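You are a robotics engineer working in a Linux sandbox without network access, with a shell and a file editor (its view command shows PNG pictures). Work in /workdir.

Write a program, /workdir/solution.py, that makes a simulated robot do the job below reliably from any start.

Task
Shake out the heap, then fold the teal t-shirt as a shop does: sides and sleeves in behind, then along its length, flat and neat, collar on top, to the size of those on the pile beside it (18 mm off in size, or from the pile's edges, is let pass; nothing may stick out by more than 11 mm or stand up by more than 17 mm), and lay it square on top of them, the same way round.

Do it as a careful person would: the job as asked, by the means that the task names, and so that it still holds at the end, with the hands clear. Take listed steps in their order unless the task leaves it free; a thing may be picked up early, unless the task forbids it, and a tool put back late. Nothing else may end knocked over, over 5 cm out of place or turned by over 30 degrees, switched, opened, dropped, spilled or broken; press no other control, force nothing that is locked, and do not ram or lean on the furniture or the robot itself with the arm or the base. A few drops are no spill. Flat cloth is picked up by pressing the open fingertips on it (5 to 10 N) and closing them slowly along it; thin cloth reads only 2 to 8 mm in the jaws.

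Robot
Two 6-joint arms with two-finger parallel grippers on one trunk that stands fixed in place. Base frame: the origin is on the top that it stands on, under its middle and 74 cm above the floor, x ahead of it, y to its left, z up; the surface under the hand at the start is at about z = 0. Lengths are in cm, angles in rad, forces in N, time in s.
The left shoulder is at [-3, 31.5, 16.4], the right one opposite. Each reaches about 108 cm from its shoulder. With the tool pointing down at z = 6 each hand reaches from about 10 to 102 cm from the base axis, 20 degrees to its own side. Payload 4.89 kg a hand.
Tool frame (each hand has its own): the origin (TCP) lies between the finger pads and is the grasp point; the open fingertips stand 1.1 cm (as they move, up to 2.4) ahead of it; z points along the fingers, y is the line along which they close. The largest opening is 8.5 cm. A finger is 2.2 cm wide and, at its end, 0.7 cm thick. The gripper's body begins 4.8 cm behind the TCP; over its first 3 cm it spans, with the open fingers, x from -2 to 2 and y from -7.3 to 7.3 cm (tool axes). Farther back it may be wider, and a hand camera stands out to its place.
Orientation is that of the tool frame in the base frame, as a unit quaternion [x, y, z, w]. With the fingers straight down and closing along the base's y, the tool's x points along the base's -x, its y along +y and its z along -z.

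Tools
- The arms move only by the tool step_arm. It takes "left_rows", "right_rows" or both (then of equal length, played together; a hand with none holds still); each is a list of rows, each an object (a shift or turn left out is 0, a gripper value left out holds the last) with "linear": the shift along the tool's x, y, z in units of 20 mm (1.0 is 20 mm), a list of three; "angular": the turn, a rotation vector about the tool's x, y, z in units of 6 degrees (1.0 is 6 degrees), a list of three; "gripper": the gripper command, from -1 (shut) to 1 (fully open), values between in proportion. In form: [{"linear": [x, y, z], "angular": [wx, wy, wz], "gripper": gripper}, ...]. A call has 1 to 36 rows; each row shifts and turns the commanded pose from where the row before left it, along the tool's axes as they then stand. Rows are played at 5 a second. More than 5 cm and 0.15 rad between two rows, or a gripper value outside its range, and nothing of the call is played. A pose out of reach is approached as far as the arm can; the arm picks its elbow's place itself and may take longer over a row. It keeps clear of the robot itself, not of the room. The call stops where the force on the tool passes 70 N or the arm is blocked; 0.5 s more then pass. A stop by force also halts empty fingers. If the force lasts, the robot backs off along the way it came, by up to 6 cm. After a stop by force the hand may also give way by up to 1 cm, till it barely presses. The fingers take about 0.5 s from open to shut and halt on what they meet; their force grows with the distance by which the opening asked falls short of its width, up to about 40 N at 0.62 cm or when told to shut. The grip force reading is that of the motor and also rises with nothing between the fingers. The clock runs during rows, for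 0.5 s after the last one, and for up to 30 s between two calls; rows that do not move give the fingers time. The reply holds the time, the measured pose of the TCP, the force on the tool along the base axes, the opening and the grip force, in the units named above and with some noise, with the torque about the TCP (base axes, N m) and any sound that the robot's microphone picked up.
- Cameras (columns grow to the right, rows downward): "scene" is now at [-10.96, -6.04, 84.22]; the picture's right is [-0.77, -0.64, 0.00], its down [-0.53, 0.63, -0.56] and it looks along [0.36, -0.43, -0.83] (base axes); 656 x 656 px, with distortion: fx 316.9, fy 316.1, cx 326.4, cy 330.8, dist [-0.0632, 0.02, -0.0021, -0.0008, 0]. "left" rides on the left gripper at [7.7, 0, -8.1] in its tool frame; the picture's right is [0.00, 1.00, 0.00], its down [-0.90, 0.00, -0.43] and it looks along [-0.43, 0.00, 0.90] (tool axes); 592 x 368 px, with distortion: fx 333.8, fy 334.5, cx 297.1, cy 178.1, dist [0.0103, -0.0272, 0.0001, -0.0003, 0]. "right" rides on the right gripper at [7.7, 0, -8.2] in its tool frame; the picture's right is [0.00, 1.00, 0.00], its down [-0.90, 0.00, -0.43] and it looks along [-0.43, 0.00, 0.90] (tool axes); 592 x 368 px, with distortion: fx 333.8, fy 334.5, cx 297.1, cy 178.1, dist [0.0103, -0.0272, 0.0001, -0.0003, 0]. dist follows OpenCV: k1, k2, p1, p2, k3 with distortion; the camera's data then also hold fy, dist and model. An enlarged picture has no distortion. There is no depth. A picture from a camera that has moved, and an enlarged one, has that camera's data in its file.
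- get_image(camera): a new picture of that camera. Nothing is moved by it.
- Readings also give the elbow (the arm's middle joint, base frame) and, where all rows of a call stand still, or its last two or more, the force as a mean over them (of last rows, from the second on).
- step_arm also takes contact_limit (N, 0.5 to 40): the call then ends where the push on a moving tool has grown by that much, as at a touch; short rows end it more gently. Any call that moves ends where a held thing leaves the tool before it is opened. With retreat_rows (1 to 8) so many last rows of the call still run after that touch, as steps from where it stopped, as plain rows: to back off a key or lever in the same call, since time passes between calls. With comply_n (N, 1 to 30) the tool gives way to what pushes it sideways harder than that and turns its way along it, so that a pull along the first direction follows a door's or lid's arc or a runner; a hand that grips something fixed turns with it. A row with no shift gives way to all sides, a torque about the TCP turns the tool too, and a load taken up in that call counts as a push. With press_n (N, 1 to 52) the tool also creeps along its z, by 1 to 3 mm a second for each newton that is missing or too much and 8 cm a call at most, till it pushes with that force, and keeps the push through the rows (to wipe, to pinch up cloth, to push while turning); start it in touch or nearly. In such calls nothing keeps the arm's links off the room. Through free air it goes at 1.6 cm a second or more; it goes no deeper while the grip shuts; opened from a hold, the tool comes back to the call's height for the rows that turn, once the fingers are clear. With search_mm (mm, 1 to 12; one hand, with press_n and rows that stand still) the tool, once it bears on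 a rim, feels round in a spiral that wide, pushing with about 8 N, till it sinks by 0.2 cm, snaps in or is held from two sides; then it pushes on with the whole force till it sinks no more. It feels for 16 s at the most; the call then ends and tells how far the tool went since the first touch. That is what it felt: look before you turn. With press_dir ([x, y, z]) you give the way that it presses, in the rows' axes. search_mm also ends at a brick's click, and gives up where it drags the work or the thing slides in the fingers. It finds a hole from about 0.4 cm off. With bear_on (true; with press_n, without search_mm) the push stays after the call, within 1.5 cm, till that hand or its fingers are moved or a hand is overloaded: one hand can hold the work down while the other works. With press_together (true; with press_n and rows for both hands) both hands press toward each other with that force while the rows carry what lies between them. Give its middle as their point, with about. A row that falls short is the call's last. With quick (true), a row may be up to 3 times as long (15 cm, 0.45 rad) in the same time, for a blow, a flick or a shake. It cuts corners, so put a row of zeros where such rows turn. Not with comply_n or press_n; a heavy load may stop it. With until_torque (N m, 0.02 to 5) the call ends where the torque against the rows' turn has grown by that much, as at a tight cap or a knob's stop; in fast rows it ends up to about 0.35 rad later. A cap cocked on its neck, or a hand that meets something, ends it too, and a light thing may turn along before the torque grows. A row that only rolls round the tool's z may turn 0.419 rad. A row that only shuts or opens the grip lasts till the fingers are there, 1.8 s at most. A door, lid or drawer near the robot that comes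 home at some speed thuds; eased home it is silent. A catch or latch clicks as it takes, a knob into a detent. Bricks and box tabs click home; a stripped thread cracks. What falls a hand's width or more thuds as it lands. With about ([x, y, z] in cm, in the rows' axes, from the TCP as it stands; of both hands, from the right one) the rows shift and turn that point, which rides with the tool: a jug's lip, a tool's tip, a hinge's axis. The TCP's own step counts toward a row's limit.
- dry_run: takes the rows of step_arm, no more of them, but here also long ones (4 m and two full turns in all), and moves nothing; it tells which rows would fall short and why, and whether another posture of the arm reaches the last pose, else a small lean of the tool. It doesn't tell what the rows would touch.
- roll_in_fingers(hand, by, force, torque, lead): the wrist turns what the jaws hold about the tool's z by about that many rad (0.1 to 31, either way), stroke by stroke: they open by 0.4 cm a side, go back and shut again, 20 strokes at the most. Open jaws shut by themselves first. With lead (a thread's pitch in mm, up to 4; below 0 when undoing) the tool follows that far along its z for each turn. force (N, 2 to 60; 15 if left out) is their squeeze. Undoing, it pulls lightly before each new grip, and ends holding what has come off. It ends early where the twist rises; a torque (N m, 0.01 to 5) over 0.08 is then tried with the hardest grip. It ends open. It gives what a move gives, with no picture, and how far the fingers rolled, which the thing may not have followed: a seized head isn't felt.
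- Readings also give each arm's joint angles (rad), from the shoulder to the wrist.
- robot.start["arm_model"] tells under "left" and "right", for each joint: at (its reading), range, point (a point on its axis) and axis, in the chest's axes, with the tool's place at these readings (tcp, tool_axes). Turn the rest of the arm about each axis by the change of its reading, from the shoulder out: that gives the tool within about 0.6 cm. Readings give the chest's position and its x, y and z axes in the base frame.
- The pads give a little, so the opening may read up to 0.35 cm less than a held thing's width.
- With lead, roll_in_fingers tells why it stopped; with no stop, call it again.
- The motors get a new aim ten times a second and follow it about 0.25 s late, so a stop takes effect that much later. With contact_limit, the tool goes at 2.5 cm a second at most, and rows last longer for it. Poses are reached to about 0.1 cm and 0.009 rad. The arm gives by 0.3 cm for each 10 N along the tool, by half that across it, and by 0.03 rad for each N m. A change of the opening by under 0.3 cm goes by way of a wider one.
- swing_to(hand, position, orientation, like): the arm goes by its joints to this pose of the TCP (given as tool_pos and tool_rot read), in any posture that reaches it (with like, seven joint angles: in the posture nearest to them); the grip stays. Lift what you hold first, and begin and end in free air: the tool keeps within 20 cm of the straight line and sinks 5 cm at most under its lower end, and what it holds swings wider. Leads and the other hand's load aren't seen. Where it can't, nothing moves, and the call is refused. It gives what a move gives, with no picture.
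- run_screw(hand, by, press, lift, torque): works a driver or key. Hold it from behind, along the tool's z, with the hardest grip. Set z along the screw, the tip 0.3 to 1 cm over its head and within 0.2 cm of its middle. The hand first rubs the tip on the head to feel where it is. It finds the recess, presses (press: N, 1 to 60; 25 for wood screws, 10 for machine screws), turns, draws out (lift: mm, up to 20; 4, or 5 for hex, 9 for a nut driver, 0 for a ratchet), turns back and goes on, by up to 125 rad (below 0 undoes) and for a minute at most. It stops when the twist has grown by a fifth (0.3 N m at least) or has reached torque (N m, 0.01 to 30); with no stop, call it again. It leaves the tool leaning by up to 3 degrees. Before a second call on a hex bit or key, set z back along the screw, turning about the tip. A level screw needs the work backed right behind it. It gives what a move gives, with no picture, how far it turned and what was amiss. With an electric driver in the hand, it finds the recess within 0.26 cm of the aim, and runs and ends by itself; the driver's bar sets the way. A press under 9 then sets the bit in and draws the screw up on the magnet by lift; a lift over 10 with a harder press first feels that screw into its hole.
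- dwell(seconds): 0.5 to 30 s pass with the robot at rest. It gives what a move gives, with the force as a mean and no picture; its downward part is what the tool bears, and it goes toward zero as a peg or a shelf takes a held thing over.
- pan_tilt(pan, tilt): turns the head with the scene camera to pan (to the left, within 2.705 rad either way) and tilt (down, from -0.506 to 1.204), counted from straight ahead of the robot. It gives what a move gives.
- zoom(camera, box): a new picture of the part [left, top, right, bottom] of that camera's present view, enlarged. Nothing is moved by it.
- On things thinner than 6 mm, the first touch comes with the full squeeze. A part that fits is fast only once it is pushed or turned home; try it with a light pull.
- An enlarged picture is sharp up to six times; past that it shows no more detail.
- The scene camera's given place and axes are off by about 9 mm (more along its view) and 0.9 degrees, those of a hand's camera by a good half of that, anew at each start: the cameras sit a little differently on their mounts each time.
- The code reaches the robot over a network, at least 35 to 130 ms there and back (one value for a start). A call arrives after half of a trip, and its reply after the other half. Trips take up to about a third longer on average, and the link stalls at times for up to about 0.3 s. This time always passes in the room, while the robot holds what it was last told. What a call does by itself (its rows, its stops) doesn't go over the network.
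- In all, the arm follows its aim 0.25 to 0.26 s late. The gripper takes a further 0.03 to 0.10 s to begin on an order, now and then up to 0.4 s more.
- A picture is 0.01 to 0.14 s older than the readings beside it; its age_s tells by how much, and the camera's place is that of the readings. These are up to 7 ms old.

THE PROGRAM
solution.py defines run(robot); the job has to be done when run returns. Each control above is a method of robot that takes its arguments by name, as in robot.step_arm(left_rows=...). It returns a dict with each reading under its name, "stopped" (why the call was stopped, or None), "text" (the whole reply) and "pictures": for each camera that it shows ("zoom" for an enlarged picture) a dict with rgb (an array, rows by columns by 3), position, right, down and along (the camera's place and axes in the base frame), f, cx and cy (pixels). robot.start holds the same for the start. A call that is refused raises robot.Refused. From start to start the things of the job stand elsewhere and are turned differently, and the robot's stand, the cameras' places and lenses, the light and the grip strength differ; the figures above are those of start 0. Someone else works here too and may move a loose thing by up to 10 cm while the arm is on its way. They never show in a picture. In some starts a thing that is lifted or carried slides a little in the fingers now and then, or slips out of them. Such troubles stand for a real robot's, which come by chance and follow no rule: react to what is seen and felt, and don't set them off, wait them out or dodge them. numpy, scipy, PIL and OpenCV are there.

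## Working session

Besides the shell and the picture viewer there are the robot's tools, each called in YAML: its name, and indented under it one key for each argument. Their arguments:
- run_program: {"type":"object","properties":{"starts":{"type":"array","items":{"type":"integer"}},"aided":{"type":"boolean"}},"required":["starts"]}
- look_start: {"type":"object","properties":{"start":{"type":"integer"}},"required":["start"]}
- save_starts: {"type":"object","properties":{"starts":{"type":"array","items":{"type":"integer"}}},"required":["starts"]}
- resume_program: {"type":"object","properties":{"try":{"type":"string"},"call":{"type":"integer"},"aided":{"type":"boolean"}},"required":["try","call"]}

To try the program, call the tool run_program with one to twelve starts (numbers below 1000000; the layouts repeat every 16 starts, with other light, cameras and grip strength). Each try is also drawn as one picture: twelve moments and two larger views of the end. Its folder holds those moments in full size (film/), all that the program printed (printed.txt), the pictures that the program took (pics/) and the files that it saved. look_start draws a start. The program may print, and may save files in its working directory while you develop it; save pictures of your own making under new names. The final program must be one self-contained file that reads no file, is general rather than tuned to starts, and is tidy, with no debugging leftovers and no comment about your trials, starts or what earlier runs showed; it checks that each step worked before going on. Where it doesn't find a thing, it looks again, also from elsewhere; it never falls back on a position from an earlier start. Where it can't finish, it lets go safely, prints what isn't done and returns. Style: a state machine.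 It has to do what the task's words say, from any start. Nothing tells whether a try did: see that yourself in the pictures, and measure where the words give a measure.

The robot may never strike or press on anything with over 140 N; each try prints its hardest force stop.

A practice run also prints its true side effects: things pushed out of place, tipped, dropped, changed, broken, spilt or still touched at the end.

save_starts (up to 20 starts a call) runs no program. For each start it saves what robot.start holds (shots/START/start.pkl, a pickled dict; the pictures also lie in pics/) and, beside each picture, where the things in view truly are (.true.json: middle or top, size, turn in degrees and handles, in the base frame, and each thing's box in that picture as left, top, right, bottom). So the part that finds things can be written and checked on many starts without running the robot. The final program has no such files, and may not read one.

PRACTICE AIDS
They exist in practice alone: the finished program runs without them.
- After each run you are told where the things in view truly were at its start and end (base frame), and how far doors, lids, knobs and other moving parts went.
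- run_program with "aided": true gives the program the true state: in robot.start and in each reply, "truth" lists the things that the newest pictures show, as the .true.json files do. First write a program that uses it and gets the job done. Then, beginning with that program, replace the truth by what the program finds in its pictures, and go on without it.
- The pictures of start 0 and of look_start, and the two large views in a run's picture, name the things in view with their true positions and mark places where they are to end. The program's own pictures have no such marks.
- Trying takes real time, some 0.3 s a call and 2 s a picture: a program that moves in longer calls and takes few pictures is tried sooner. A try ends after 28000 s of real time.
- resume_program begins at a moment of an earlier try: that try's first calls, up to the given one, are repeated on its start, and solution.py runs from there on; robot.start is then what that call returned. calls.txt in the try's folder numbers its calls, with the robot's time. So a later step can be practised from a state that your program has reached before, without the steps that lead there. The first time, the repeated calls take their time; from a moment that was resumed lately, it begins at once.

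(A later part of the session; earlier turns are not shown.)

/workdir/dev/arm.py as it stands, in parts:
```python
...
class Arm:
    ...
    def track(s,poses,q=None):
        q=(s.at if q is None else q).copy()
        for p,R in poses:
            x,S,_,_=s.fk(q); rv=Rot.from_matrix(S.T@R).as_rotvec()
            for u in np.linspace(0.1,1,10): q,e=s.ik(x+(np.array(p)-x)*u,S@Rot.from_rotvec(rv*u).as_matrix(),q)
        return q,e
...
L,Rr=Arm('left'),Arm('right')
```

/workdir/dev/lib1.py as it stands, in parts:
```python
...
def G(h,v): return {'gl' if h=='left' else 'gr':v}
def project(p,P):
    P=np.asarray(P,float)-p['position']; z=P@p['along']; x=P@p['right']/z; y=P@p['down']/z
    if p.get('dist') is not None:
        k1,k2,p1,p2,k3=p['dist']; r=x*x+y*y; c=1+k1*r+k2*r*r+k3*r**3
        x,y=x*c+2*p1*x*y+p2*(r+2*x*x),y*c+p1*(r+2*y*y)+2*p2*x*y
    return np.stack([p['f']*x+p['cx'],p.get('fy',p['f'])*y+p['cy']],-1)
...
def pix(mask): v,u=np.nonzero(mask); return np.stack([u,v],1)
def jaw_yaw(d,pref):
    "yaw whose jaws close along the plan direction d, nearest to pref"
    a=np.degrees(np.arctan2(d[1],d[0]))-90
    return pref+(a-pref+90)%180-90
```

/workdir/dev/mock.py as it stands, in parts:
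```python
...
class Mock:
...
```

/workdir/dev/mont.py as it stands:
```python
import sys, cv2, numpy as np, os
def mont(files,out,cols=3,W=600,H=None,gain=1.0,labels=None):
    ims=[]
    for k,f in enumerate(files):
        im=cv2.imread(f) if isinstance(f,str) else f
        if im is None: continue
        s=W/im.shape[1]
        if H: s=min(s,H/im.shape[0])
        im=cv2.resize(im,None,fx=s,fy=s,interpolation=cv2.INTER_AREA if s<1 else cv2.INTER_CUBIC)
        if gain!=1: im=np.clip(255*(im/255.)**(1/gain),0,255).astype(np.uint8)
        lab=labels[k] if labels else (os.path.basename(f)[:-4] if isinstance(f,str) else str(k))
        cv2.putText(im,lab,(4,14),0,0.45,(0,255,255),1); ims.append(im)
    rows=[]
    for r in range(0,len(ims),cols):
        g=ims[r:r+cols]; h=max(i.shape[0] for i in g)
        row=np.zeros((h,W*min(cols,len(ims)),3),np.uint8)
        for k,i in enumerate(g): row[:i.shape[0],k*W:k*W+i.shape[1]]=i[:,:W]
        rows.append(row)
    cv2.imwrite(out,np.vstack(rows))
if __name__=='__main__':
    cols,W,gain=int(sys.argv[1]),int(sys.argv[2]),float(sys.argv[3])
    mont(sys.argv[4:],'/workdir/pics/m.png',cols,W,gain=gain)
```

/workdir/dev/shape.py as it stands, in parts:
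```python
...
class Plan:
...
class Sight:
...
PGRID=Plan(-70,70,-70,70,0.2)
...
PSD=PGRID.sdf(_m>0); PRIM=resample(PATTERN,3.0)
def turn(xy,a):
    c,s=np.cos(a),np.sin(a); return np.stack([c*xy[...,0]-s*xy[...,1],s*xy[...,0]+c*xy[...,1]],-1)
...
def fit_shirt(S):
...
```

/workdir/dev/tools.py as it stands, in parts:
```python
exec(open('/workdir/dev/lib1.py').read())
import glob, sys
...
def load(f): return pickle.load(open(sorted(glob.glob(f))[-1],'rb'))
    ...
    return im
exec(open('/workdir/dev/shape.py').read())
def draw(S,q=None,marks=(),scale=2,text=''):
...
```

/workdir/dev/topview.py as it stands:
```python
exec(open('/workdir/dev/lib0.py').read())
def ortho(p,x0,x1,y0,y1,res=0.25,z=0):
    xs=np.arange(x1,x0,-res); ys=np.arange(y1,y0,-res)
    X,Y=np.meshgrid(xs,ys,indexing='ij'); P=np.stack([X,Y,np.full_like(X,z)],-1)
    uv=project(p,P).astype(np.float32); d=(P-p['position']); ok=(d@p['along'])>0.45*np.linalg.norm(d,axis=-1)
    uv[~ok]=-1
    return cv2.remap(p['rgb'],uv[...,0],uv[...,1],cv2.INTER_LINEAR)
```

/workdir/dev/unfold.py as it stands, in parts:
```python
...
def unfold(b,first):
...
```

View /workdir/pics/m1.png

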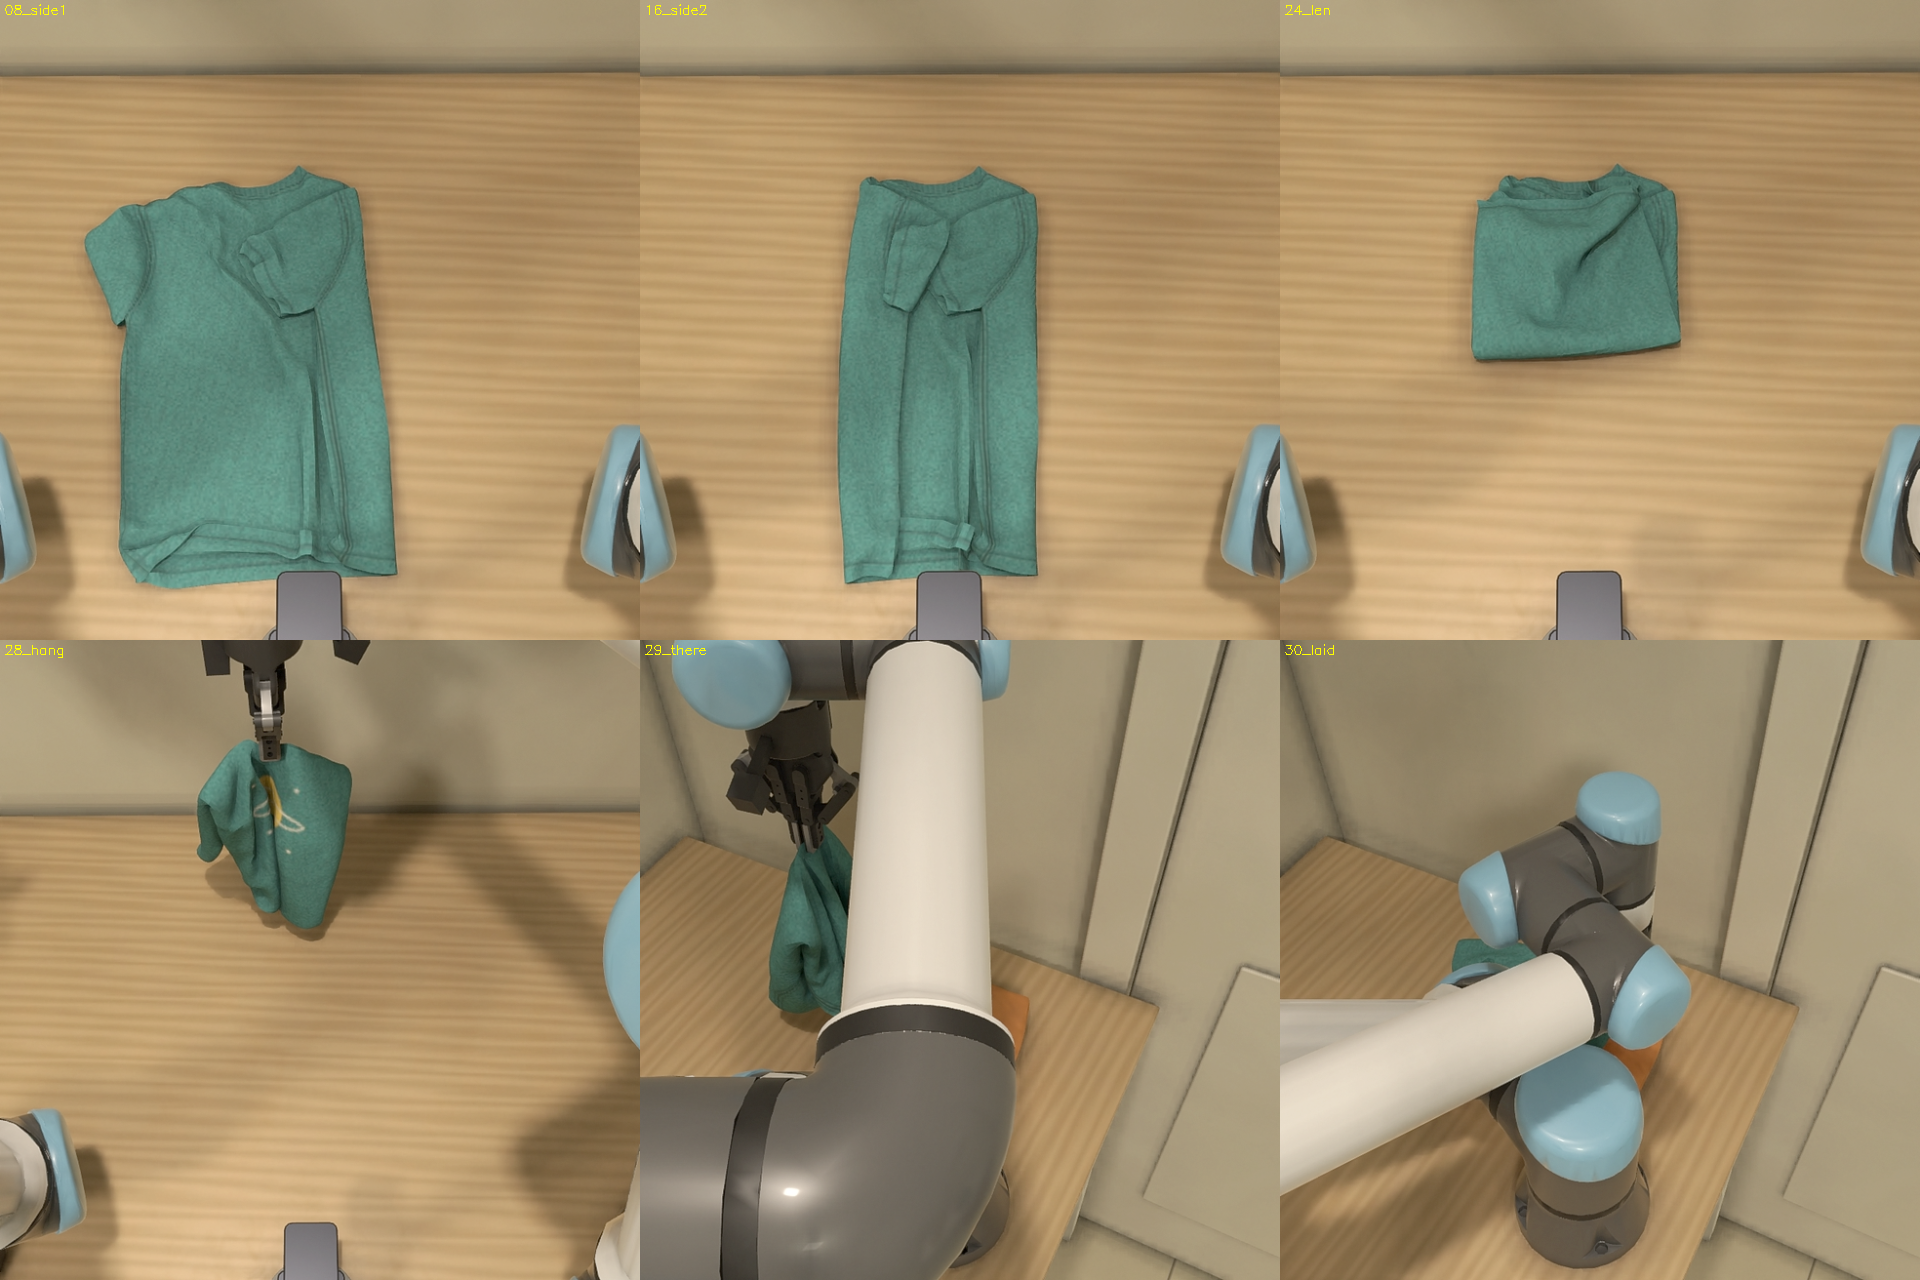

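View /workdir/pics/m.png

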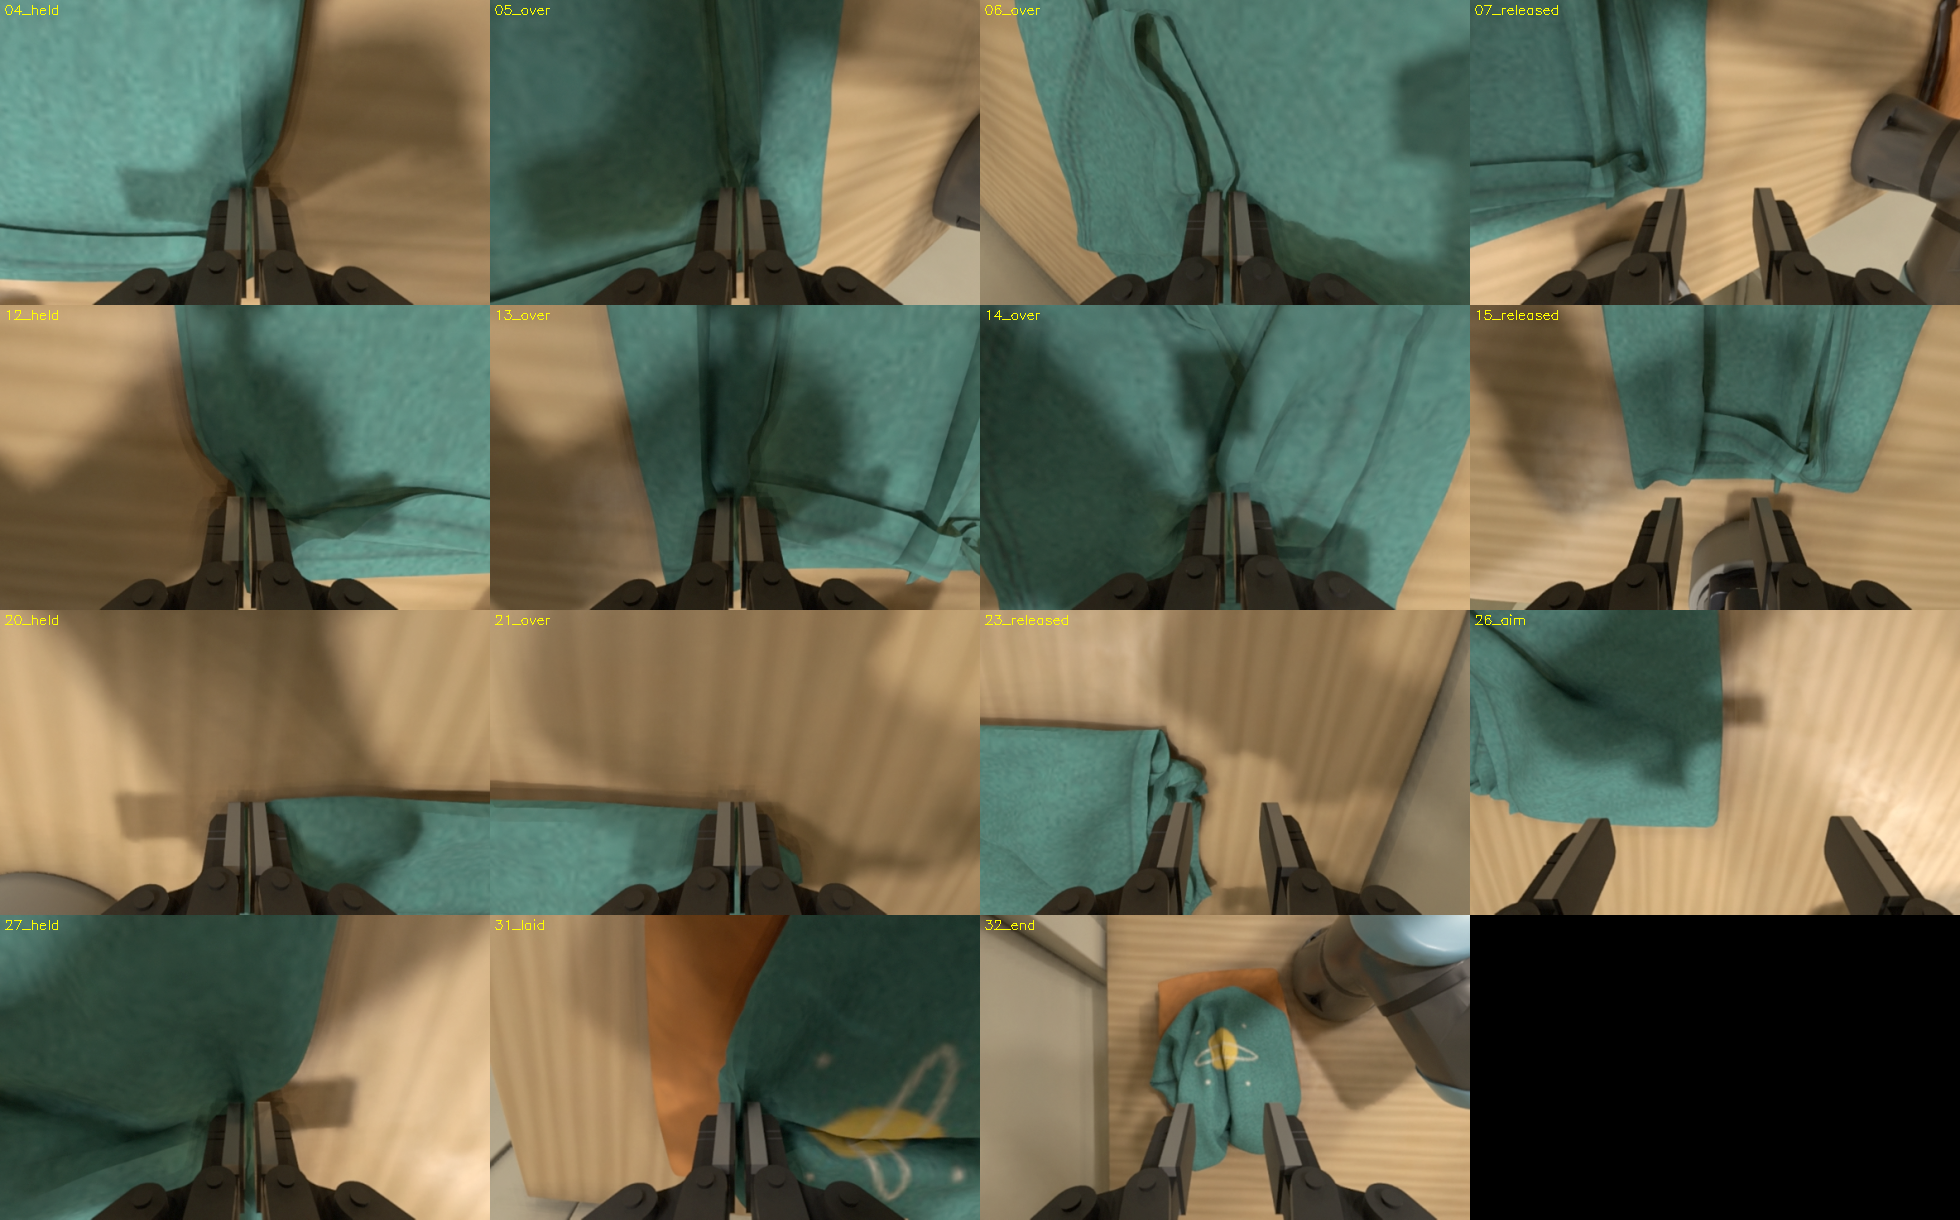

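```bash
cd /workdir; ls runs/005_start10 runs/005_start11 | tr '\n' ' '; python3 dev/mont.py 3 640 1.3 shots/10/pics/000_scene.png shots/11/pics/000_scene.png runs/005_start10/0[1-2]*.png runs/005_start11/0[1-2]*.png
```

```text
runs/005_start10: calls.txt film film.png pics printed.txt scene0.pkl scene0.png solution.py  runs/005_start11: calls.txt film film.png pics printed.txt scene0.pkl scene0.png solution.py [ WARN:0@0.229] global loadsave.cpp:275 findDecoder imread_('runs/005_start10/0[1-2]*.png'): can't open/read file: check file path/integrity
[ WARN:0@0.229] global loadsave.cpp:275 findDecoder imread_('runs/005_start11/0[1-2]*.png'): can't open/read file: check file path/integrity
```

View /workdir/pics/m.png

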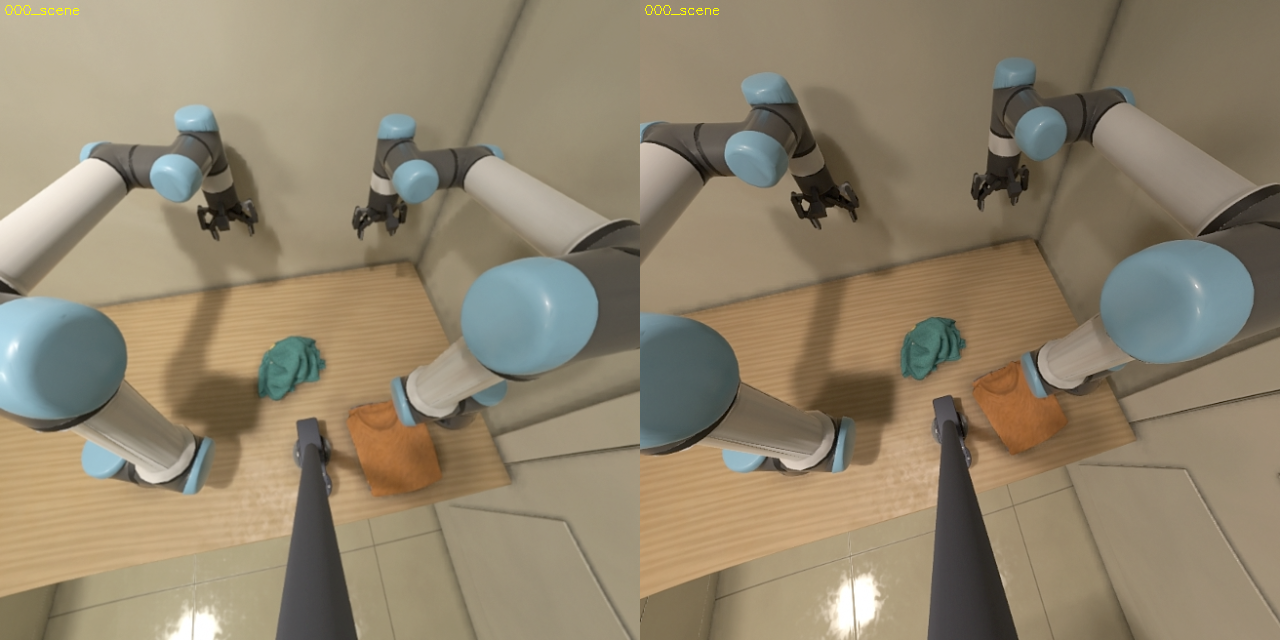

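```bash
cd /workdir; cat > dev/p0_head.py <<'E'
import cv2
import numpy as np
from scipy import ndimage, optimize
from scipy.spatial.transform import Rotation

HANDS = ("left", "right")
SIDE = {"left": 1, "right": -1}
OTHER = {"left": "right", "right": "left"}
DOWN = np.diag([-1.0, 1.0, -1.0])
TIP = 2.4
OPEN = 8.5
X, Y = np.eye(2)


class Setback(Exception):
    """A step went wrong in a way that letting go and looking again may mend."""


def unit(v):
    v = np.asarray(v, float)
    return v / max(np.linalg.norm(v), 1e-9)


def turned(xy, angle):
    c, s = np.cos(angle), np.sin(angle)
    return np.stack([c * xy[..., 0] - s * xy[..., 1], s * xy[..., 0] + c * xy[..., 1]], -1)


def left_of(d):
    return np.array([-d[1], d[0]])


def heading(d):
    return np.degrees(np.arctan2(d[1], d[0]))


def toward(degrees):
    return turned(X, np.radians(degrees))


def nearest(angle, wanted, period=360):
    return wanted + (angle - wanted + period / 2) % period - period / 2


def jaw_yaw(d, wanted):
    """The yaw nearest to the wanted one at which the jaws close along d."""
    return nearest(heading(d) - 90, wanted, 180)


def pose(xy, z, yaw=0.0, lean=(0.0, 0.0)):
    """Place of the shut fingertips, yaw, and the way that the gripper's body leans (degrees)."""
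    return np.array([*xy, z, yaw, *lean], float)


def shifted(p, xy=(0.0, 0.0), z=0.0):
    return p + pose(xy, z)


def tool_frame(p):
    swing = Rotation.from_rotvec(np.radians([-p[5], p[4], 0]))
    axes = (swing * Rotation.from_euler("z", p[3], degrees=True)).as_matrix() @ DOWN
    return p[:3] - TIP * axes[:, 2], axes


class Arms:
    """Keeps the commanded poses, gathers rows for both hands and plays them."""

    def __init__(self, robot):
        self.robot = robot
        self.reading = robot.start
        self.rows = []
        self.at = {h: self.measured(h) for h in HANDS}

    def measured(self, hand):
        axes = Rotation.from_quat(self.reading[hand + "_tool_rot"]).as_matrix()
        up = -axes[:, 2]
        lean = unit(up[:2]) * np.degrees(np.arccos(np.clip(up[2], -1, 1)))
        level = tool_frame(pose((0, 0), 0, 0, lean))[1].T @ axes
        joints = np.degrees(self.reading[hand + "_joint angles"])
        yaw = nearest(-heading(level[:2, 0]), joints[0] - joints[-1])
        return np.r_[self.reading[hand + "_tool_pos"] - TIP * up, yaw, lean]

    def call(self, name, **arguments):
        reply = getattr(self.robot, name)(**arguments)
        if "left_tool_pos" in reply:
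            self.reading = reply
        return reply

    def to(self, goals=None, grip=None, step=4.5, turn=0.135, rows=1):
        """Queues a straight move. grip maps a hand to an opening, or to a first and a last one."""
        goals = goals or {}
        for hand, goal in goals.items():
            change = goal - self.at[hand]
            angle = np.radians(np.linalg.norm(change[3:]))
            way = np.linalg.norm(change[:3]) + TIP * np.radians(np.linalg.norm(change[4:]))
            rows = max(rows, int(np.ceil(way / step)), int(np.ceil(angle / turn)))
        start = dict(self.at)
        for k in range(1, rows + 1):
            row = {h: {} for h in {*goals, *(grip or ())}}
            for hand, goal in goals.items():
                place, axes = tool_frame(self.at[hand])
                self.at[hand] = start[hand] + (goal - start[hand]) * k / rows
                new_place, new_axes = tool_frame(self.at[hand])
                row[hand]["linear"] = (axes.T @ (new_place - place) / 2).tolist()
                row[hand]["angular"] = (Rotation.from_matrix(axes.T @ new_axes).as_rotvec(degrees=True) / 6).tolist()
            for hand, width in (grip or {}).items():
                first, last = np.broadcast_to(width, 2)
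                row[hand]["gripper"] = float(2 * (first + (last - first) * k / rows) / OPEN - 1)
            self.rows.append(row)
        return self

    def fast(self, goals, grip=None):
        return self.to(goals, grip, step=12, turn=0.33)

    def by(self, hands, xy=(0.0, 0.0), z=0.0, **options):
        return self.to({h: shifted(self.at[h], xy[h] if isinstance(xy, dict) else xy, z) for h in hands}, **options)

    def wait(self, rows=1):
        return self.to(rows=rows)

    def go(self, **options):
        """Plays the queued rows; raises Setback unless the hands arrive or a touch was asked for."""
        rows, self.rows = self.rows, []
        hands = [h for h in HANDS if any(h in row for row in rows)] or ["left"]
        feeling = "press_n" in options or "contact_limit" in options
        if not feeling:
            options["quick"] = any(np.linalg.norm(r.get("linear", 0)) > 2.45 or np.linalg.norm(r.get("angular", 0)) > 1.4
                                   for row in rows for r in row.values())
        for first in range(0, len(rows), 36):
            part = {h + "_rows": [row.get(h, {}) for row in rows[first:first + 36]] for h in hands}
            reply = self.call("step_arm", **part, **options)
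            short = "out of reach" in reply["text"]
            if reply["stopped"] or short:
                break
        off = max(np.linalg.norm(self.measured(h)[:3] - self.at[h][:3]) for h in hands)
        if reply["stopped"] or short or off > 1.5:
            self.at.update({h: self.measured(h) for h in hands})
            if not feeling and (reply["stopped"] or off > 1.5):
                raise Setback(reply["stopped"] or "a hand did not get where it was sent")
        elif feeling:
            for hand in hands:
                self.at[hand][:3] = self.measured(hand)[:3]

    def picture(self, camera, box=None):
        if box is None:
            return self.call("get_image", camera=camera)["pictures"][camera]
        return self.call("zoom", camera=camera, box=[int(b) for b in box])["pictures"]["zoom"]
E
cat > dev/dbg.py <<'E'


# ---- development aids
import time, pickle, sys
np.set_printoptions(precision=2, suppress=True, linewidth=200)
_D=dict(log=None,n=0,t0=time.time(),calls=0)
def log(*a):
    if _D['log'] is None: _D['log']=open('log.txt','w')
    print(*a,file=_D['log'],flush=True)
_call=Arms.call
def _logged(s,name,**k):
    o=_call(s,name,**k); _D['calls']+=1
    fr=sys._getframe(1); names=[]
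    while fr and len(names)<2:
        if fr.f_code.co_name not in('go','picture','<lambda>','<dictcomp>','<listcomp>','snap'): names.append(fr.f_code.co_name)
        fr=fr.f_back
    tag='<'.join(names); f=lambda v:' '.join('%.1f'%x for x in v); r=s.reading
    if name in('get_image','zoom'):
        p=o['pictures']['zoom' if name=='zoom' else k['camera']]; _D['n']+=1; nm='%03d_%s_%s'%(_D['n'],_D.pop('name',names[0]),k['camera'][0])
        cv2.imwrite(nm+'.png',p['rgb'][...,::-1]); pickle.dump({**p,'truth':o.get('truth'),'read':{a:v for a,v in r.items() if a not in('pictures','arm_model')}},open(nm+'.pkl','wb'))
    else:
        log('#%d'%_D['calls'],tag,'t',r['time_s'],'r%.0f'%(time.time()-_D['t0']),*[f"| {f(s.measured(h)[:3])} F {f(r[h+'_force'])} o{r[h+'_opening']} g{r[h+'_grip_force']:.0f}" for h in HANDS if name!='step_arm' or h+'_rows' in k])
        for l in o['text'].split('\n'):
            if not l.startswith(('left_','right_','chest','head','time','left joints allow','right joints allow')) and l.strip(): log('    !',l[:220])
    return o
Arms.call=_logged
def snap(arms,name,camera,box=None):
    _D['name']=name; return arms.picture(camera,box)
E
python3 - <<'E'
s=open('/workdir/dev/lib1.py').read()
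a=s.index('def project'); b=s.index('def jaw_yaw')
open('/workdir/dev/vis_old.py','w').write(s[a:b]+open('/workdir/dev/shape.py').read())
E
cat > dev/e7.py <<'E'
TABLE=Plan(2,70,-48,48,0.25)
PARK={h:pose((46,SIDE[h]*30),42) for h in HANDS}
def every(hs,v): return {h:v for h in hs}
def park(a): a.fast(PARK).go()
def overview(a,name): return Sight(TABLE,snap(a,name,'scene',[130,150,530,480]))
def fine(a,name): return snap(a,name,'scene',[220,200,440,440])
def aim(a,h,S,xy):
    plan=Plan(xy[0]-13,xy[0]+13,xy[1]-13,xy[1]+13,0.15); N=Sight(plan,a.picture(h),0.5)
    pts=S.edge[np.linalg.norm(S.edge-xy,axis=1)<7.5]
    if N.area<5 or len(pts)<10: return np.zeros(2)
    D=Plan(-4,4.01,-4,4.01,0.2).xy.reshape(-1,2); P=pts[::2]+D[:,None]
    c=np.minimum(abs(plan.at(N.sd,P)),1.2).mean(1)+0.01*np.linalg.norm(D,axis=1)
    log('  aim',h,D[c.argmin()],'%.2f'%c.min()); return D[c.argmin()]
def edge_pinch(a,spots,S,e=2.5,gap=1.0,force=7,z=0.3):
    hs=list(spots)
    a.fast({h:pose(xy,14,y) for h,(xy,o,y) in spots.items()},every(hs,OPEN)).go()
    at={h:xy+aim(a,h,S,xy) for h,(xy,o,y) in spots.items()}; w=e+gap
    a.to({h:pose(at[h]+(w/2-e)*o,3.5,y) for h,(xy,o,y) in spots.items()},every(hs,w)).by(hs,z=z-3.5,step=2).go()
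    a.by(hs,rows=2).by(hs,{h:-(w-0.5)/2*spots[h][1] for h in hs},grip=every(hs,(w,0.5)),rows=5).by(hs,rows=2).to(grip=every(hs,0)).go(press_n=force)
    return at
def arc(a,start,end,z1,n=12):
    p0={h:a.at[h].copy() for h in start}
    for k in range(1,n+1):
        s=k/n; T={}
        for h in start:
            r=np.linalg.norm(end[h]-start[h])/2
            T[h]=pose(p0[h][:2]+(end[h]-p0[h][:2])*(0.7*s+0.15*(1-np.cos(np.pi*s))),p0[h][2]+(z1[h]-p0[h][2])*s+0.78*r*np.sin(np.pi*s)**1.2,p0[h][3])
        a.to(T,step=15)
def release(a,ahead,comb=3.5,w=3.0):
    hs=list(ahead)
    a.wait().to(grip=every(hs,1.0)).by(hs,{h:w/2*ahead[h] for h in hs},grip=every(hs,(1.0,w)),rows=2).by(hs,{h:comb*ahead[h] for h in hs},rows=2).by(hs,z=9)
def fit_flat(S):
    best=None
    for c,q in fit_shirt(S)[:1]:
        x=q[:3].copy()
        for it in range(3):
            uv=turn(S.edge-x[:2],-x[2]); P=S.edge[((uv[:,1]<3)&(uv[:,1]>-19))|((uv[:,1]>17)&(abs(uv[:,0])<14))]
            x=optimize.least_squares(lambda x:PGRID.at(PSD,turn(P-x[:2],-x[2])),x,loss='soft_l1',f_scale=0.3,diff_step=None,jac='3-point',x_scale=[1,1,.05]).x
    V=turn(Y,x[2]); return x[:2],V
def reach(S,c,d,t,at):
    P=S.outline[abs((S.outline-c)@t-at)<1.1]; return c+t*at+d*((P-c)@d).max()
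def side_fold(a,S,c,V,h,z1,e=2.5):
    out=left_of(V); out=out*np.sign(out[1])*SIDE[h]
    vs=((S.outline-c)@V)[((S.outline-c)@(out+0.3*V)).argmax()]-1.8
    P=sorted([reach(S,c,out,V,-18),reach(S,c,out,V,vs)],key=lambda p:p[0])
    spots={h:(P[0],out,jaw_yaw(out,-SIDE[h]*180)),OTHER[h]:(P[1],out,jaw_yaw(out,0))}; log(spots)
    at=edge_pinch(a,spots,S,e)
    start={k:at[k]-e*out for k in at}; end={k:start[k]-2*out*((spots[k][0]-c)@out-e-10.9) for k in at}
    arc(a,start,end,{h:1.2,OTHER[h]:z1},10); release(a,every(HANDS,-out))
    a.fast({k:pose(a.at[k][:2]+[0 if k!=h else 8,SIDE[k]*14],28,spots[k][2]/2) for k in HANDS}); park(a)
def box(S,V):
    "centre, axis, width, length of a folded piece"
    for it in range(2):
        U=left_of(V); u=S.outline@U; v=S.outline@V; m=(v>np.percentile(v,20))&(v<np.percentile(v,70)); mid=(u.min()+u.max())/2
        k=[np.polyfit(v[m&(s*(u-mid)>6)]-v.mean(),u[m&(s*(u-mid)>6)],1) for s in(1,-1)]
        V=unit(V+U*(k[0][0]+k[1][0])/2)
    log('box',V,'w %.1f'%(k[0][1]-k[1][1]),'l %.1f'%np.ptp(v),'taper %.3f'%(k[0][0]-k[1][0]))
    return U*(k[0][1]+k[1][1])/2+left_of(-U)*(v.min()+v.max())/2,V,k[0][1]-k[1][1],np.ptp(v)
def length_fold(a,S,V,e=2.5):
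    c,V,w,l=box(S,V); L=left_of(V); L=L*np.sign(L[1])
    spots={h:(reach(S,c,-V,L,SIDE[h]*(w/2-2.2)),-V,jaw_yaw(V,-SIDE[h]*90)) for h in HANDS}; log(spots)
    at=edge_pinch(a,spots,S,e,z=0.5)
    start={k:at[k]+e*V for k in at}; end={k:start[k]+V*(l/2-2.0-(spots[k][0]-c)@V-2*e) for k in at}
    arc(a,start,end,every(HANDS,1.8),12); release(a,every(HANDS,V)); park(a)
def flip(a,S,V,goal,way,e=2.5):
    c,V,w,l=box(S,V); L=left_of(V); L=L*np.sign(L[1]); half=w/2-2.2
    spots={h:(reach(S,c,-V,L,SIDE[h]*half),-V,jaw_yaw(V,-SIDE[h]*90)) for h in HANDS}; log(spots)
    edge_pinch(a,spots,S,e,z=0.8)
    m=(a.at['left'][:2]+a.at['right'][:2])/2; span=np.linalg.norm(a.at['left'][:2]-a.at['right'][:2])/2
    def both(m,z,rot): return {h:pose(m+SIDE[h]*span*turn(L,np.radians(rot)),z,spots[h][2]+rot) for h in HANDS}
    H=l-e; rot=nearest(heading(way)-heading(V),0)
    a.to(both(m+V*H*0.35,H*0.6,0)).to(both(m+V*H*0.7,H+4,0)).go(); snap(a,'hang','scene',[200,150,460,440])
    m0=goal-way*(H+0.5)
    for s in np.linspace(0,1,9)[1:]: a.to(both((m+V*H*0.7)*(1-s)+m0*s,H+4,rot*s),step=8,turn=0.3)
    a.wait(2).go(); snap(a,'turned','scene',[200,150,460,440])
    a.to(both(m0,H+1,rot))
    for s in np.linspace(0,1,9)[1:]: a.to(both(m0+(goal-m0)*s,1.8+(H-1)*(1-s**1.5),rot),step=8)
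    release(a,every(HANDS,way)); a.fast({h:shifted(a.at[h],(0,SIDE[h]*12),14) for h in HANDS}); park(a)
def drag(a,S,V,pile,e=3.0):
    h='right'; c,V,w,l=box(S,V); U=left_of(V); d=unit(-V-U)
    corner=S.outline[(S.outline@d).argmax()]; yaw=jaw_yaw(d,-135)
    at=edge_pinch(a,{h:(corner,d,yaw)},S,e,z=0.8)[h]; p=at-e*d; off=np.array([(corner-e*d-c)@V,(corner-e*d-c)@U]); log('held at',off)
    pc=np.array(pile['centre'][:2]); D=toward(pile['yaw']+90); goal=pc+off[0]*D+off[1]*left_of(D); pull=unit(goal-pc)
    rot=nearest(heading(D)-heading(V),0); entry=goal-pull*32; d0=unit(off[0]*V+off[1]*U)
    k=np.linalg.norm(entry-p)*0.35; B=np.array([p,p+d0*k,entry-pull*k,entry])
    a.to({'left':pose((38,-2),38,0,(0,25))})
    t=np.linspace(0,1,15)[1:,None]; path=(1-t)**3*B[0]+3*t*(1-t)**2*B[1]+3*t*t*(1-t)*B[2]+t**3*B[3]
    path=np.vstack([path,[entry+pull*s for s in np.arange(4,32.1,4)]])
    trail=p-d0*19; a.rows=[]; a.at['left']=PARK['left'].copy()
    for k,xy in enumerate(path):
        dirn=unit(xy-trail); trail=xy-19*dirn; left=np.linalg.norm(goal-xy)
        z=np.interp(left,[0,8,30,40],[5.8,7.0,7.5,2.5]); y=yaw+nearest(heading(dirn)-heading(d0),0)
        if left<20: y+=(yaw+rot-y)*(1-left/20)
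        a.to({h:pose(xy,z,y)})
        if k in(6,13,16,19):
            if k==13: a.fast({'left':pose((40,-12),30,20,(0,22))})
            a.go(); log('  at',xy,z,y)
            if k==6: snap(a,'drag','scene',[250,200,530,440])
            else: snap(a,'drag','left')
    a.go(); snap(a,'drag','left'); snap(a,'drag',h)
    release(a,{h:pull},2.5); a.to({h:pose(pc+[6,0],30,0,(-25,0))},step=10,turn=0.3).go(); snap(a,'end',h); snap(a,'end','left')
def run(robot):
    a=Arms(robot); pile={'centre':[17.6,-60.3],'yaw':-82}; park(a)
    S=overview(a,'flat'); c,V=fit_flat(S); log(c,V)
    side_fold(a,S,c,V,'right',1.4); fine(a,'side1'); S=overview(a,'o')
    side_fold(a,S,c,V,'left',2.2); fine(a,'side2'); S=overview(a,'o')
    length_fold(a,S,V); fine(a,'len'); S=overview(a,'o')
    flip(a,S,V,np.array([36,-6.]),-Y); fine(a,'flip'); S=overview(a,'o')
    drag(a,S,Y,pile); log(a.call('get_image',camera='right')['truth'])
E
cat dev/p0_head.py dev/dbg.py dev/vis_old.py dev/e7.py > solution.py
cat > dev/m7.py <<'E'
import os; os.makedirs('/tmp/mk',exist_ok=True); os.chdir('/tmp/mk')
exec(open('/workdir/dev/mock.py').read()); exec(open('/workdir/solution.py').read())
ld=lambda f:pickle.load(open('/workdir/runs/008_start13/'+f+'.pkl','rb'))
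seq=[ld(f) for f in('01_flat','09_side1','17_side2','25_len','25_len')]; st=dict(seq[0]['read'],text='',stopped=None); k=[-1]
def pics(cam,box):
    if box==[130,150,530,480]: k[0]+=1
    if k[0]==4 and cam=='scene':
        p=dict(seq[4]); r=Rot.from_euler('z',90,degrees=True).as_matrix()
        for n in('right','down','along'): p[n]=r@p[n]
        p['position']=r@(np.array(p['position'])-[43,2,0])+[36,6,0]; return p
    return seq[max(k[0],0)] if cam=='scene' else dict(ld('02_aim'),rgb=np.zeros((368,592,3),np.uint8))
M=Mock(st,pics); M.o['truth']=[]
exec(open('/workdir/dev/arm.py').read(),G:={})
_out=M.out; Q={'left':G['L'].at.copy(),'right':G['Rr'].at.copy()}; done=[0]
def out():
    for T in M.trace[done[0]:]:
        for A in(G['L'],G['Rr']):
            Q[A.h],e=A.track([T[A.h]],Q[A.h])
            if e>0.3: log('IK',A.h,T[A.h][0],Q[A.h],e)
    done[0]=len(M.trace)
    for h in Q: M.o[h+'_joint angles']=list(np.insert(Q[h],2,0))
    return _out()
M.out=out
try: run(M)
finally: print(open('log.txt').read())
E
python3 dev/m7.py | cut -c1-200
```

```text
#1 park<run t 132.3 r0 | 46.0 30.0 42.0 F -0.1 0.2 1.1 o5.57 g0 | 46.0 -30.0 42.0 F -0.2 0.9 0.1 o5.53 g0
[32.71  2.67] [0.99 0.11]
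{'right': (array([ 16.8 , -16.52]), array([ 0.11, -0.99]), np.float64(186.5529398943812)), 'left': (array([ 46.7 , -22.62]), array([ 0.11, -0.99]), np.float64(6.552939894381211))}
#3 edge_pinch<side_fold t 135.0 r2 | 46.7 -22.6 14.0 F -0.1 0.2 1.1 o8.5 g25 | 16.8 -16.5 14.0 F -0.2 0.9 0.1 o8.5 g25
#6 edge_pinch<side_fold t 136.7 r3 | 46.6 -21.9 0.3 F -0.1 0.2 1.1 o3.5 g25 | 16.7 -15.8 0.3 F -0.2 0.9 0.1 o3.5 g25
#7 edge_pinch<side_fold t 139.4 r3 | 46.4 -20.4 0.3 F -0.1 0.2 1.1 o0.4 g25 | 16.5 -14.3 0.3 F -0.2 0.9 0.1 o0.4 g25
#8 park<side_fold t 145.7 r4 | 46.0 30.0 42.0 F -0.1 0.2 1.1 o3.0 g25 | 46.0 -30.0 42.0 F -0.2 0.9 0.1 o3.0 g25
{'left': (array([12.8 , 18.28]), array([-0.11,  0.99]), np.float64(-173.4470601056188)), 'right': (array([45.7 , 25.44]), array([-0.11,  0.99]), np.float64(6.552939894381211))}
#11 edge_pinch<side_fold t 148.4 r5 | 12.8 18.3 14.0 F -0.1 0.2 1.1 o8.5 g25 | 45.7 25.4 14.0 F -0.2 0.9 0.1 o8.5 g25
#14 edge_pinch<side_fold t 150.1 r5 | 12.9 17.5 0.3 F -0.1 0.2 1.1 o3.5 g25 | 45.8 24.7 0.3 F -0.2 0.9 0.1 o3.5 g25
#15 edge_pinch<side_fold t 152.8 r5 | 13.0 16.0 0.3 F -0.1 0.2 1.1 o0.4 g25 | 45.9 23.2 0.3 F -0.2 0.9 0.1 o0.4 g25
#16 park<side_fold t 159.1 r6 | 46.0 30.0 42.0 F -0.1 0.2 1.1 o3.0 g25 | 46.0 -30.0 42.0 F -0.2 0.9 0.1 o3.0 g25
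box [ 1.   -0.01] w 20.3 l 48.5 taper 0.076
{'left': (array([8.5 , 9.31]), array([-1.  ,  0.01]), np.float64(-90.44625265990338)), 'right': (array([ 9.24, -6.61]), array([-1.  ,  0.01]), np.float64(89.5537473400966))}
#19 edge_pinch<length_fold t 160.8 r7 | 8.5 9.3 14.0 F -0.1 0.2 1.1 o8.5 g25 | 9.2 -6.6 14.0 F -0.2 0.9 0.1 o8.5 g25
#22 edge_pinch<length_fold t 162.5 r7 | 9.2 9.3 0.5 F -0.1 0.2 1.1 o3.5 g25 | 10.0 -6.6 0.5 F -0.2 0.9 0.1 o3.5 g25
#23 edge_pinch<length_fold t 165.2 r7 | 10.7 9.3 0.5 F -0.1 0.2 1.1 o0.4 g25 | 11.5 -6.6 0.5 F -0.2 0.9 0.1 o0.4 g25
#24 park<length_fold t 170.9 r8 | 46.0 30.0 42.0 F -0.1 0.2 1.1 o3.0 g25 | 46.0 -30.0 42.0 F -0.2 0.9 0.1 o3.0 g25
box [ 1.   -0.03] w 22.3 l 25.0 taper 0.121
{'left': (array([31.98, 11.07]), array([-1.  ,  0.03]), np.float64(-91.81452657718472)), 'right': (array([33.22, -6.92]), array([-1.  ,  0.03]), np.float64(88.18547342281528))}
#27 edge_pinch<flip t 172.6 r9 | 32.0 11.1 14.0 F -0.1 0.2 1.1 o8.5 g25 | 33.2 -6.9 14.0 F -0.2 0.9 0.1 o8.5 g25
#30 edge_pinch<flip t 174.3 r9 | 32.7 11.0 0.8 F -0.1 0.2 1.1 o3.5 g25 | 34.0 -6.9 0.8 F -0.2 0.9 0.1 o3.5 g25
#31 edge_pinch<flip t 177.0 r9 | 34.2 11.0 0.8 F -0.1 0.2 1.1 o0.4 g25 | 35.5 -7.0 0.8 F -0.2 0.9 0.1 o0.4 g25
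#32 flip<run t 179.3 r10 | 50.8 10.5 26.5 F -0.1 0.2 1.1 o0.4 g25 | 50.3 -7.5 26.5 F -0.2 0.9 0.1 o0.4 g25
#34 flip<run t 182.0 r10 | 45.0 17.0 26.5 F -0.1 0.2 1.1 o0.4 g25 | 27.0 17.0 26.5 F -0.2 0.9 0.1 o0.4 g25
#36 park<flip t 188.5 r11 | 46.0 30.0 42.0 F -0.1 0.2 1.1 o3.0 g25 | 46.0 -30.0 42.0 F -0.2 0.9 0.1 o3.0 g25
box [0.07 1.  ] w 22.2 l 26.0 taper 0.178
#39 edge_pinch<drag t 190.8 r12 | 47.0 -3.3 14.0 F -0.2 0.9 0.1 o8.5 g25
#41 edge_pinch<drag t 192.5 r12 | 46.3 -2.5 0.8 F -0.2 0.9 0.1 o4.0 g25
#42 edge_pinch<drag t 195.2 r12 | 45.2 -1.2 0.8 F -0.2 0.9 0.1 o0.4 g25
held at [-7.98 -9.33]
IK right [ 47.31 -15.1    4.9 ] [0.3  0.25 2.13 2.38 1.57 3.05] 0.8244022768472479
IK right [ 45.92 -18.26   4.9 ] [0.24 0.19 2.21 2.4  1.57 3.05] 2.7202928247005222
IK right [ 44.14 -21.48   4.9 ] [0.18 0.13 2.3  2.42 1.57 3.05] 4.516516632738277
#43 drag<run t 197.3 r14 | 44.1 -21.5 2.5 F -0.2 0.9 0.1 o0.4 g25
  at [ 44.14 -21.49] 2.5 -173.39795739242427
IK right [ 42.05 -24.74   4.9 ] [0.1  0.05 2.38 2.43 1.57 3.05] 5.943161664056357
IK right [ 39.74 -28.01   4.9 ] [ 0.02 -0.04  2.47  2.43  1.57  3.05] 6.74031836589086
IK right [ 37.31 -31.26   4.9 ] [-0.09 -0.13  2.55  2.42  1.57  3.05] 6.672681402065927
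IK right [ 34.85 -34.48   4.9 ] [-0.21 -0.24  2.63  2.39  1.57  3.05] 5.5439916432988285
IK right [ 32.46 -37.63   5.21] [-0.36 -0.38  2.69  2.31  1.57  3.05] 3.226123070381115
#45 drag<run t 200.2 r17 | 40.0 -12.0 30.0 F -0.1 0.2 1.1 o3.0 g25 | 28.2 -43.7 6.5 F -0.2 0.9 0.1 o0.4 g25
  at [ 28.21 -43.67] 6.5 -207.08506746970903
#47 drag<run t 201.5 r17 | 21.7 -53.8 7.3 F -0.2 0.9 0.1 o0.4 g25
  at [ 21.75 -53.79] 7.2727272727272725 -211.4037655101162
#49 drag<run t 202.8 r17 | 15.3 -63.9 7.0 F -0.2 0.9 0.1 o0.4 g25
  at [ 15.3  -63.91] 7.0 -215.7375868598117
#51 drag<run t 203.9 r17 | 11.0 -70.7 5.8 F -0.2 0.9 0.1 o0.4 g25
#54 drag<run t 208.8 r18 | 23.6 -60.3 30.0 F -0.2 0.9 0.1 o3.0 g25
[]
```

```bash
cd /workdir; python3 - <<'E'
exec(open('dev/tools.py').read()); exec(open('dev/unfold.py').read())
ims=[]
for f in ('runs/007_start13/21_over.pkl','runs/008_start13/01_flat.pkl','runs/008_start13/09_side1.pkl'):
    p=load(f); S=Sight(TABLE,p); F=fit_shirt(S); print([(round(c,2),q.round(2)) for c,q in F[:3]],p['truth']); ims.append(draw(S,F[0][1],scale=3))
mont(ims,'pics/m.png',3,640)
E
```

```text
[(np.float64(0.15), array([ 31.51,   1.4 ,   4.72,  -1.42, -17.41])), (np.float64(0.16), array([ 31.51,   1.41,   4.72,  -1.42, -17.36])), (np.float64(0.19), array([ 31.43,   0.66,   4.68,   1.41, -15.66]))] [{'name': 'teal t-shirt', 'centre': [32.9, 0.9, 0.4], 'corners': [[48.0, 22.4, 0.8], [8.7, 18.2, 0.7], [8.4, -17.0, 1.3], [47.0, -21.4, 0.8]], 'top_z': 2.7}]
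[(np.float64(0.1), array([ 32.47,   2.62,   4.78,  -1.38, -15.42])), (np.float64(0.1), array([ 32.48,   2.61,   4.78,  -1.38, -15.43])), (np.float64(0.28), array([ 32.63,   1.45,   4.73,   1.44, -15.71]))] [{'name': 'teal t-shirt', 'centre': [33.9, 2.1, 0.4], 'corners': [[46.9, 24.2, 0.8], [9.0, 16.4, 0.2], [9.9, -16.6, 0.5], [47.9, -22.9, 0.4]], 'top_z': 3.3}]
[(np.float64(0.19), array([32.68,  0.61,  4.7 ,  1.63, -9.64])), (np.float64(0.3), array([ 32.34,   0.38,   1.94,   1.66, -10.36])), (np.float64(0.44), array([ 31.14,  13.46,   4.99,  -1.36, -14.47]))] [{'name': 'teal t-shirt', 'centre': [33.6, 5.6, 0.6], 'corners': [[47.1, 24.6, 1.6], [8.6, 16.2, 0.2], [9.2, -8.3, 0.6], [53.8, -5.2, 0.6]], 'top_z': 3.0}]
```

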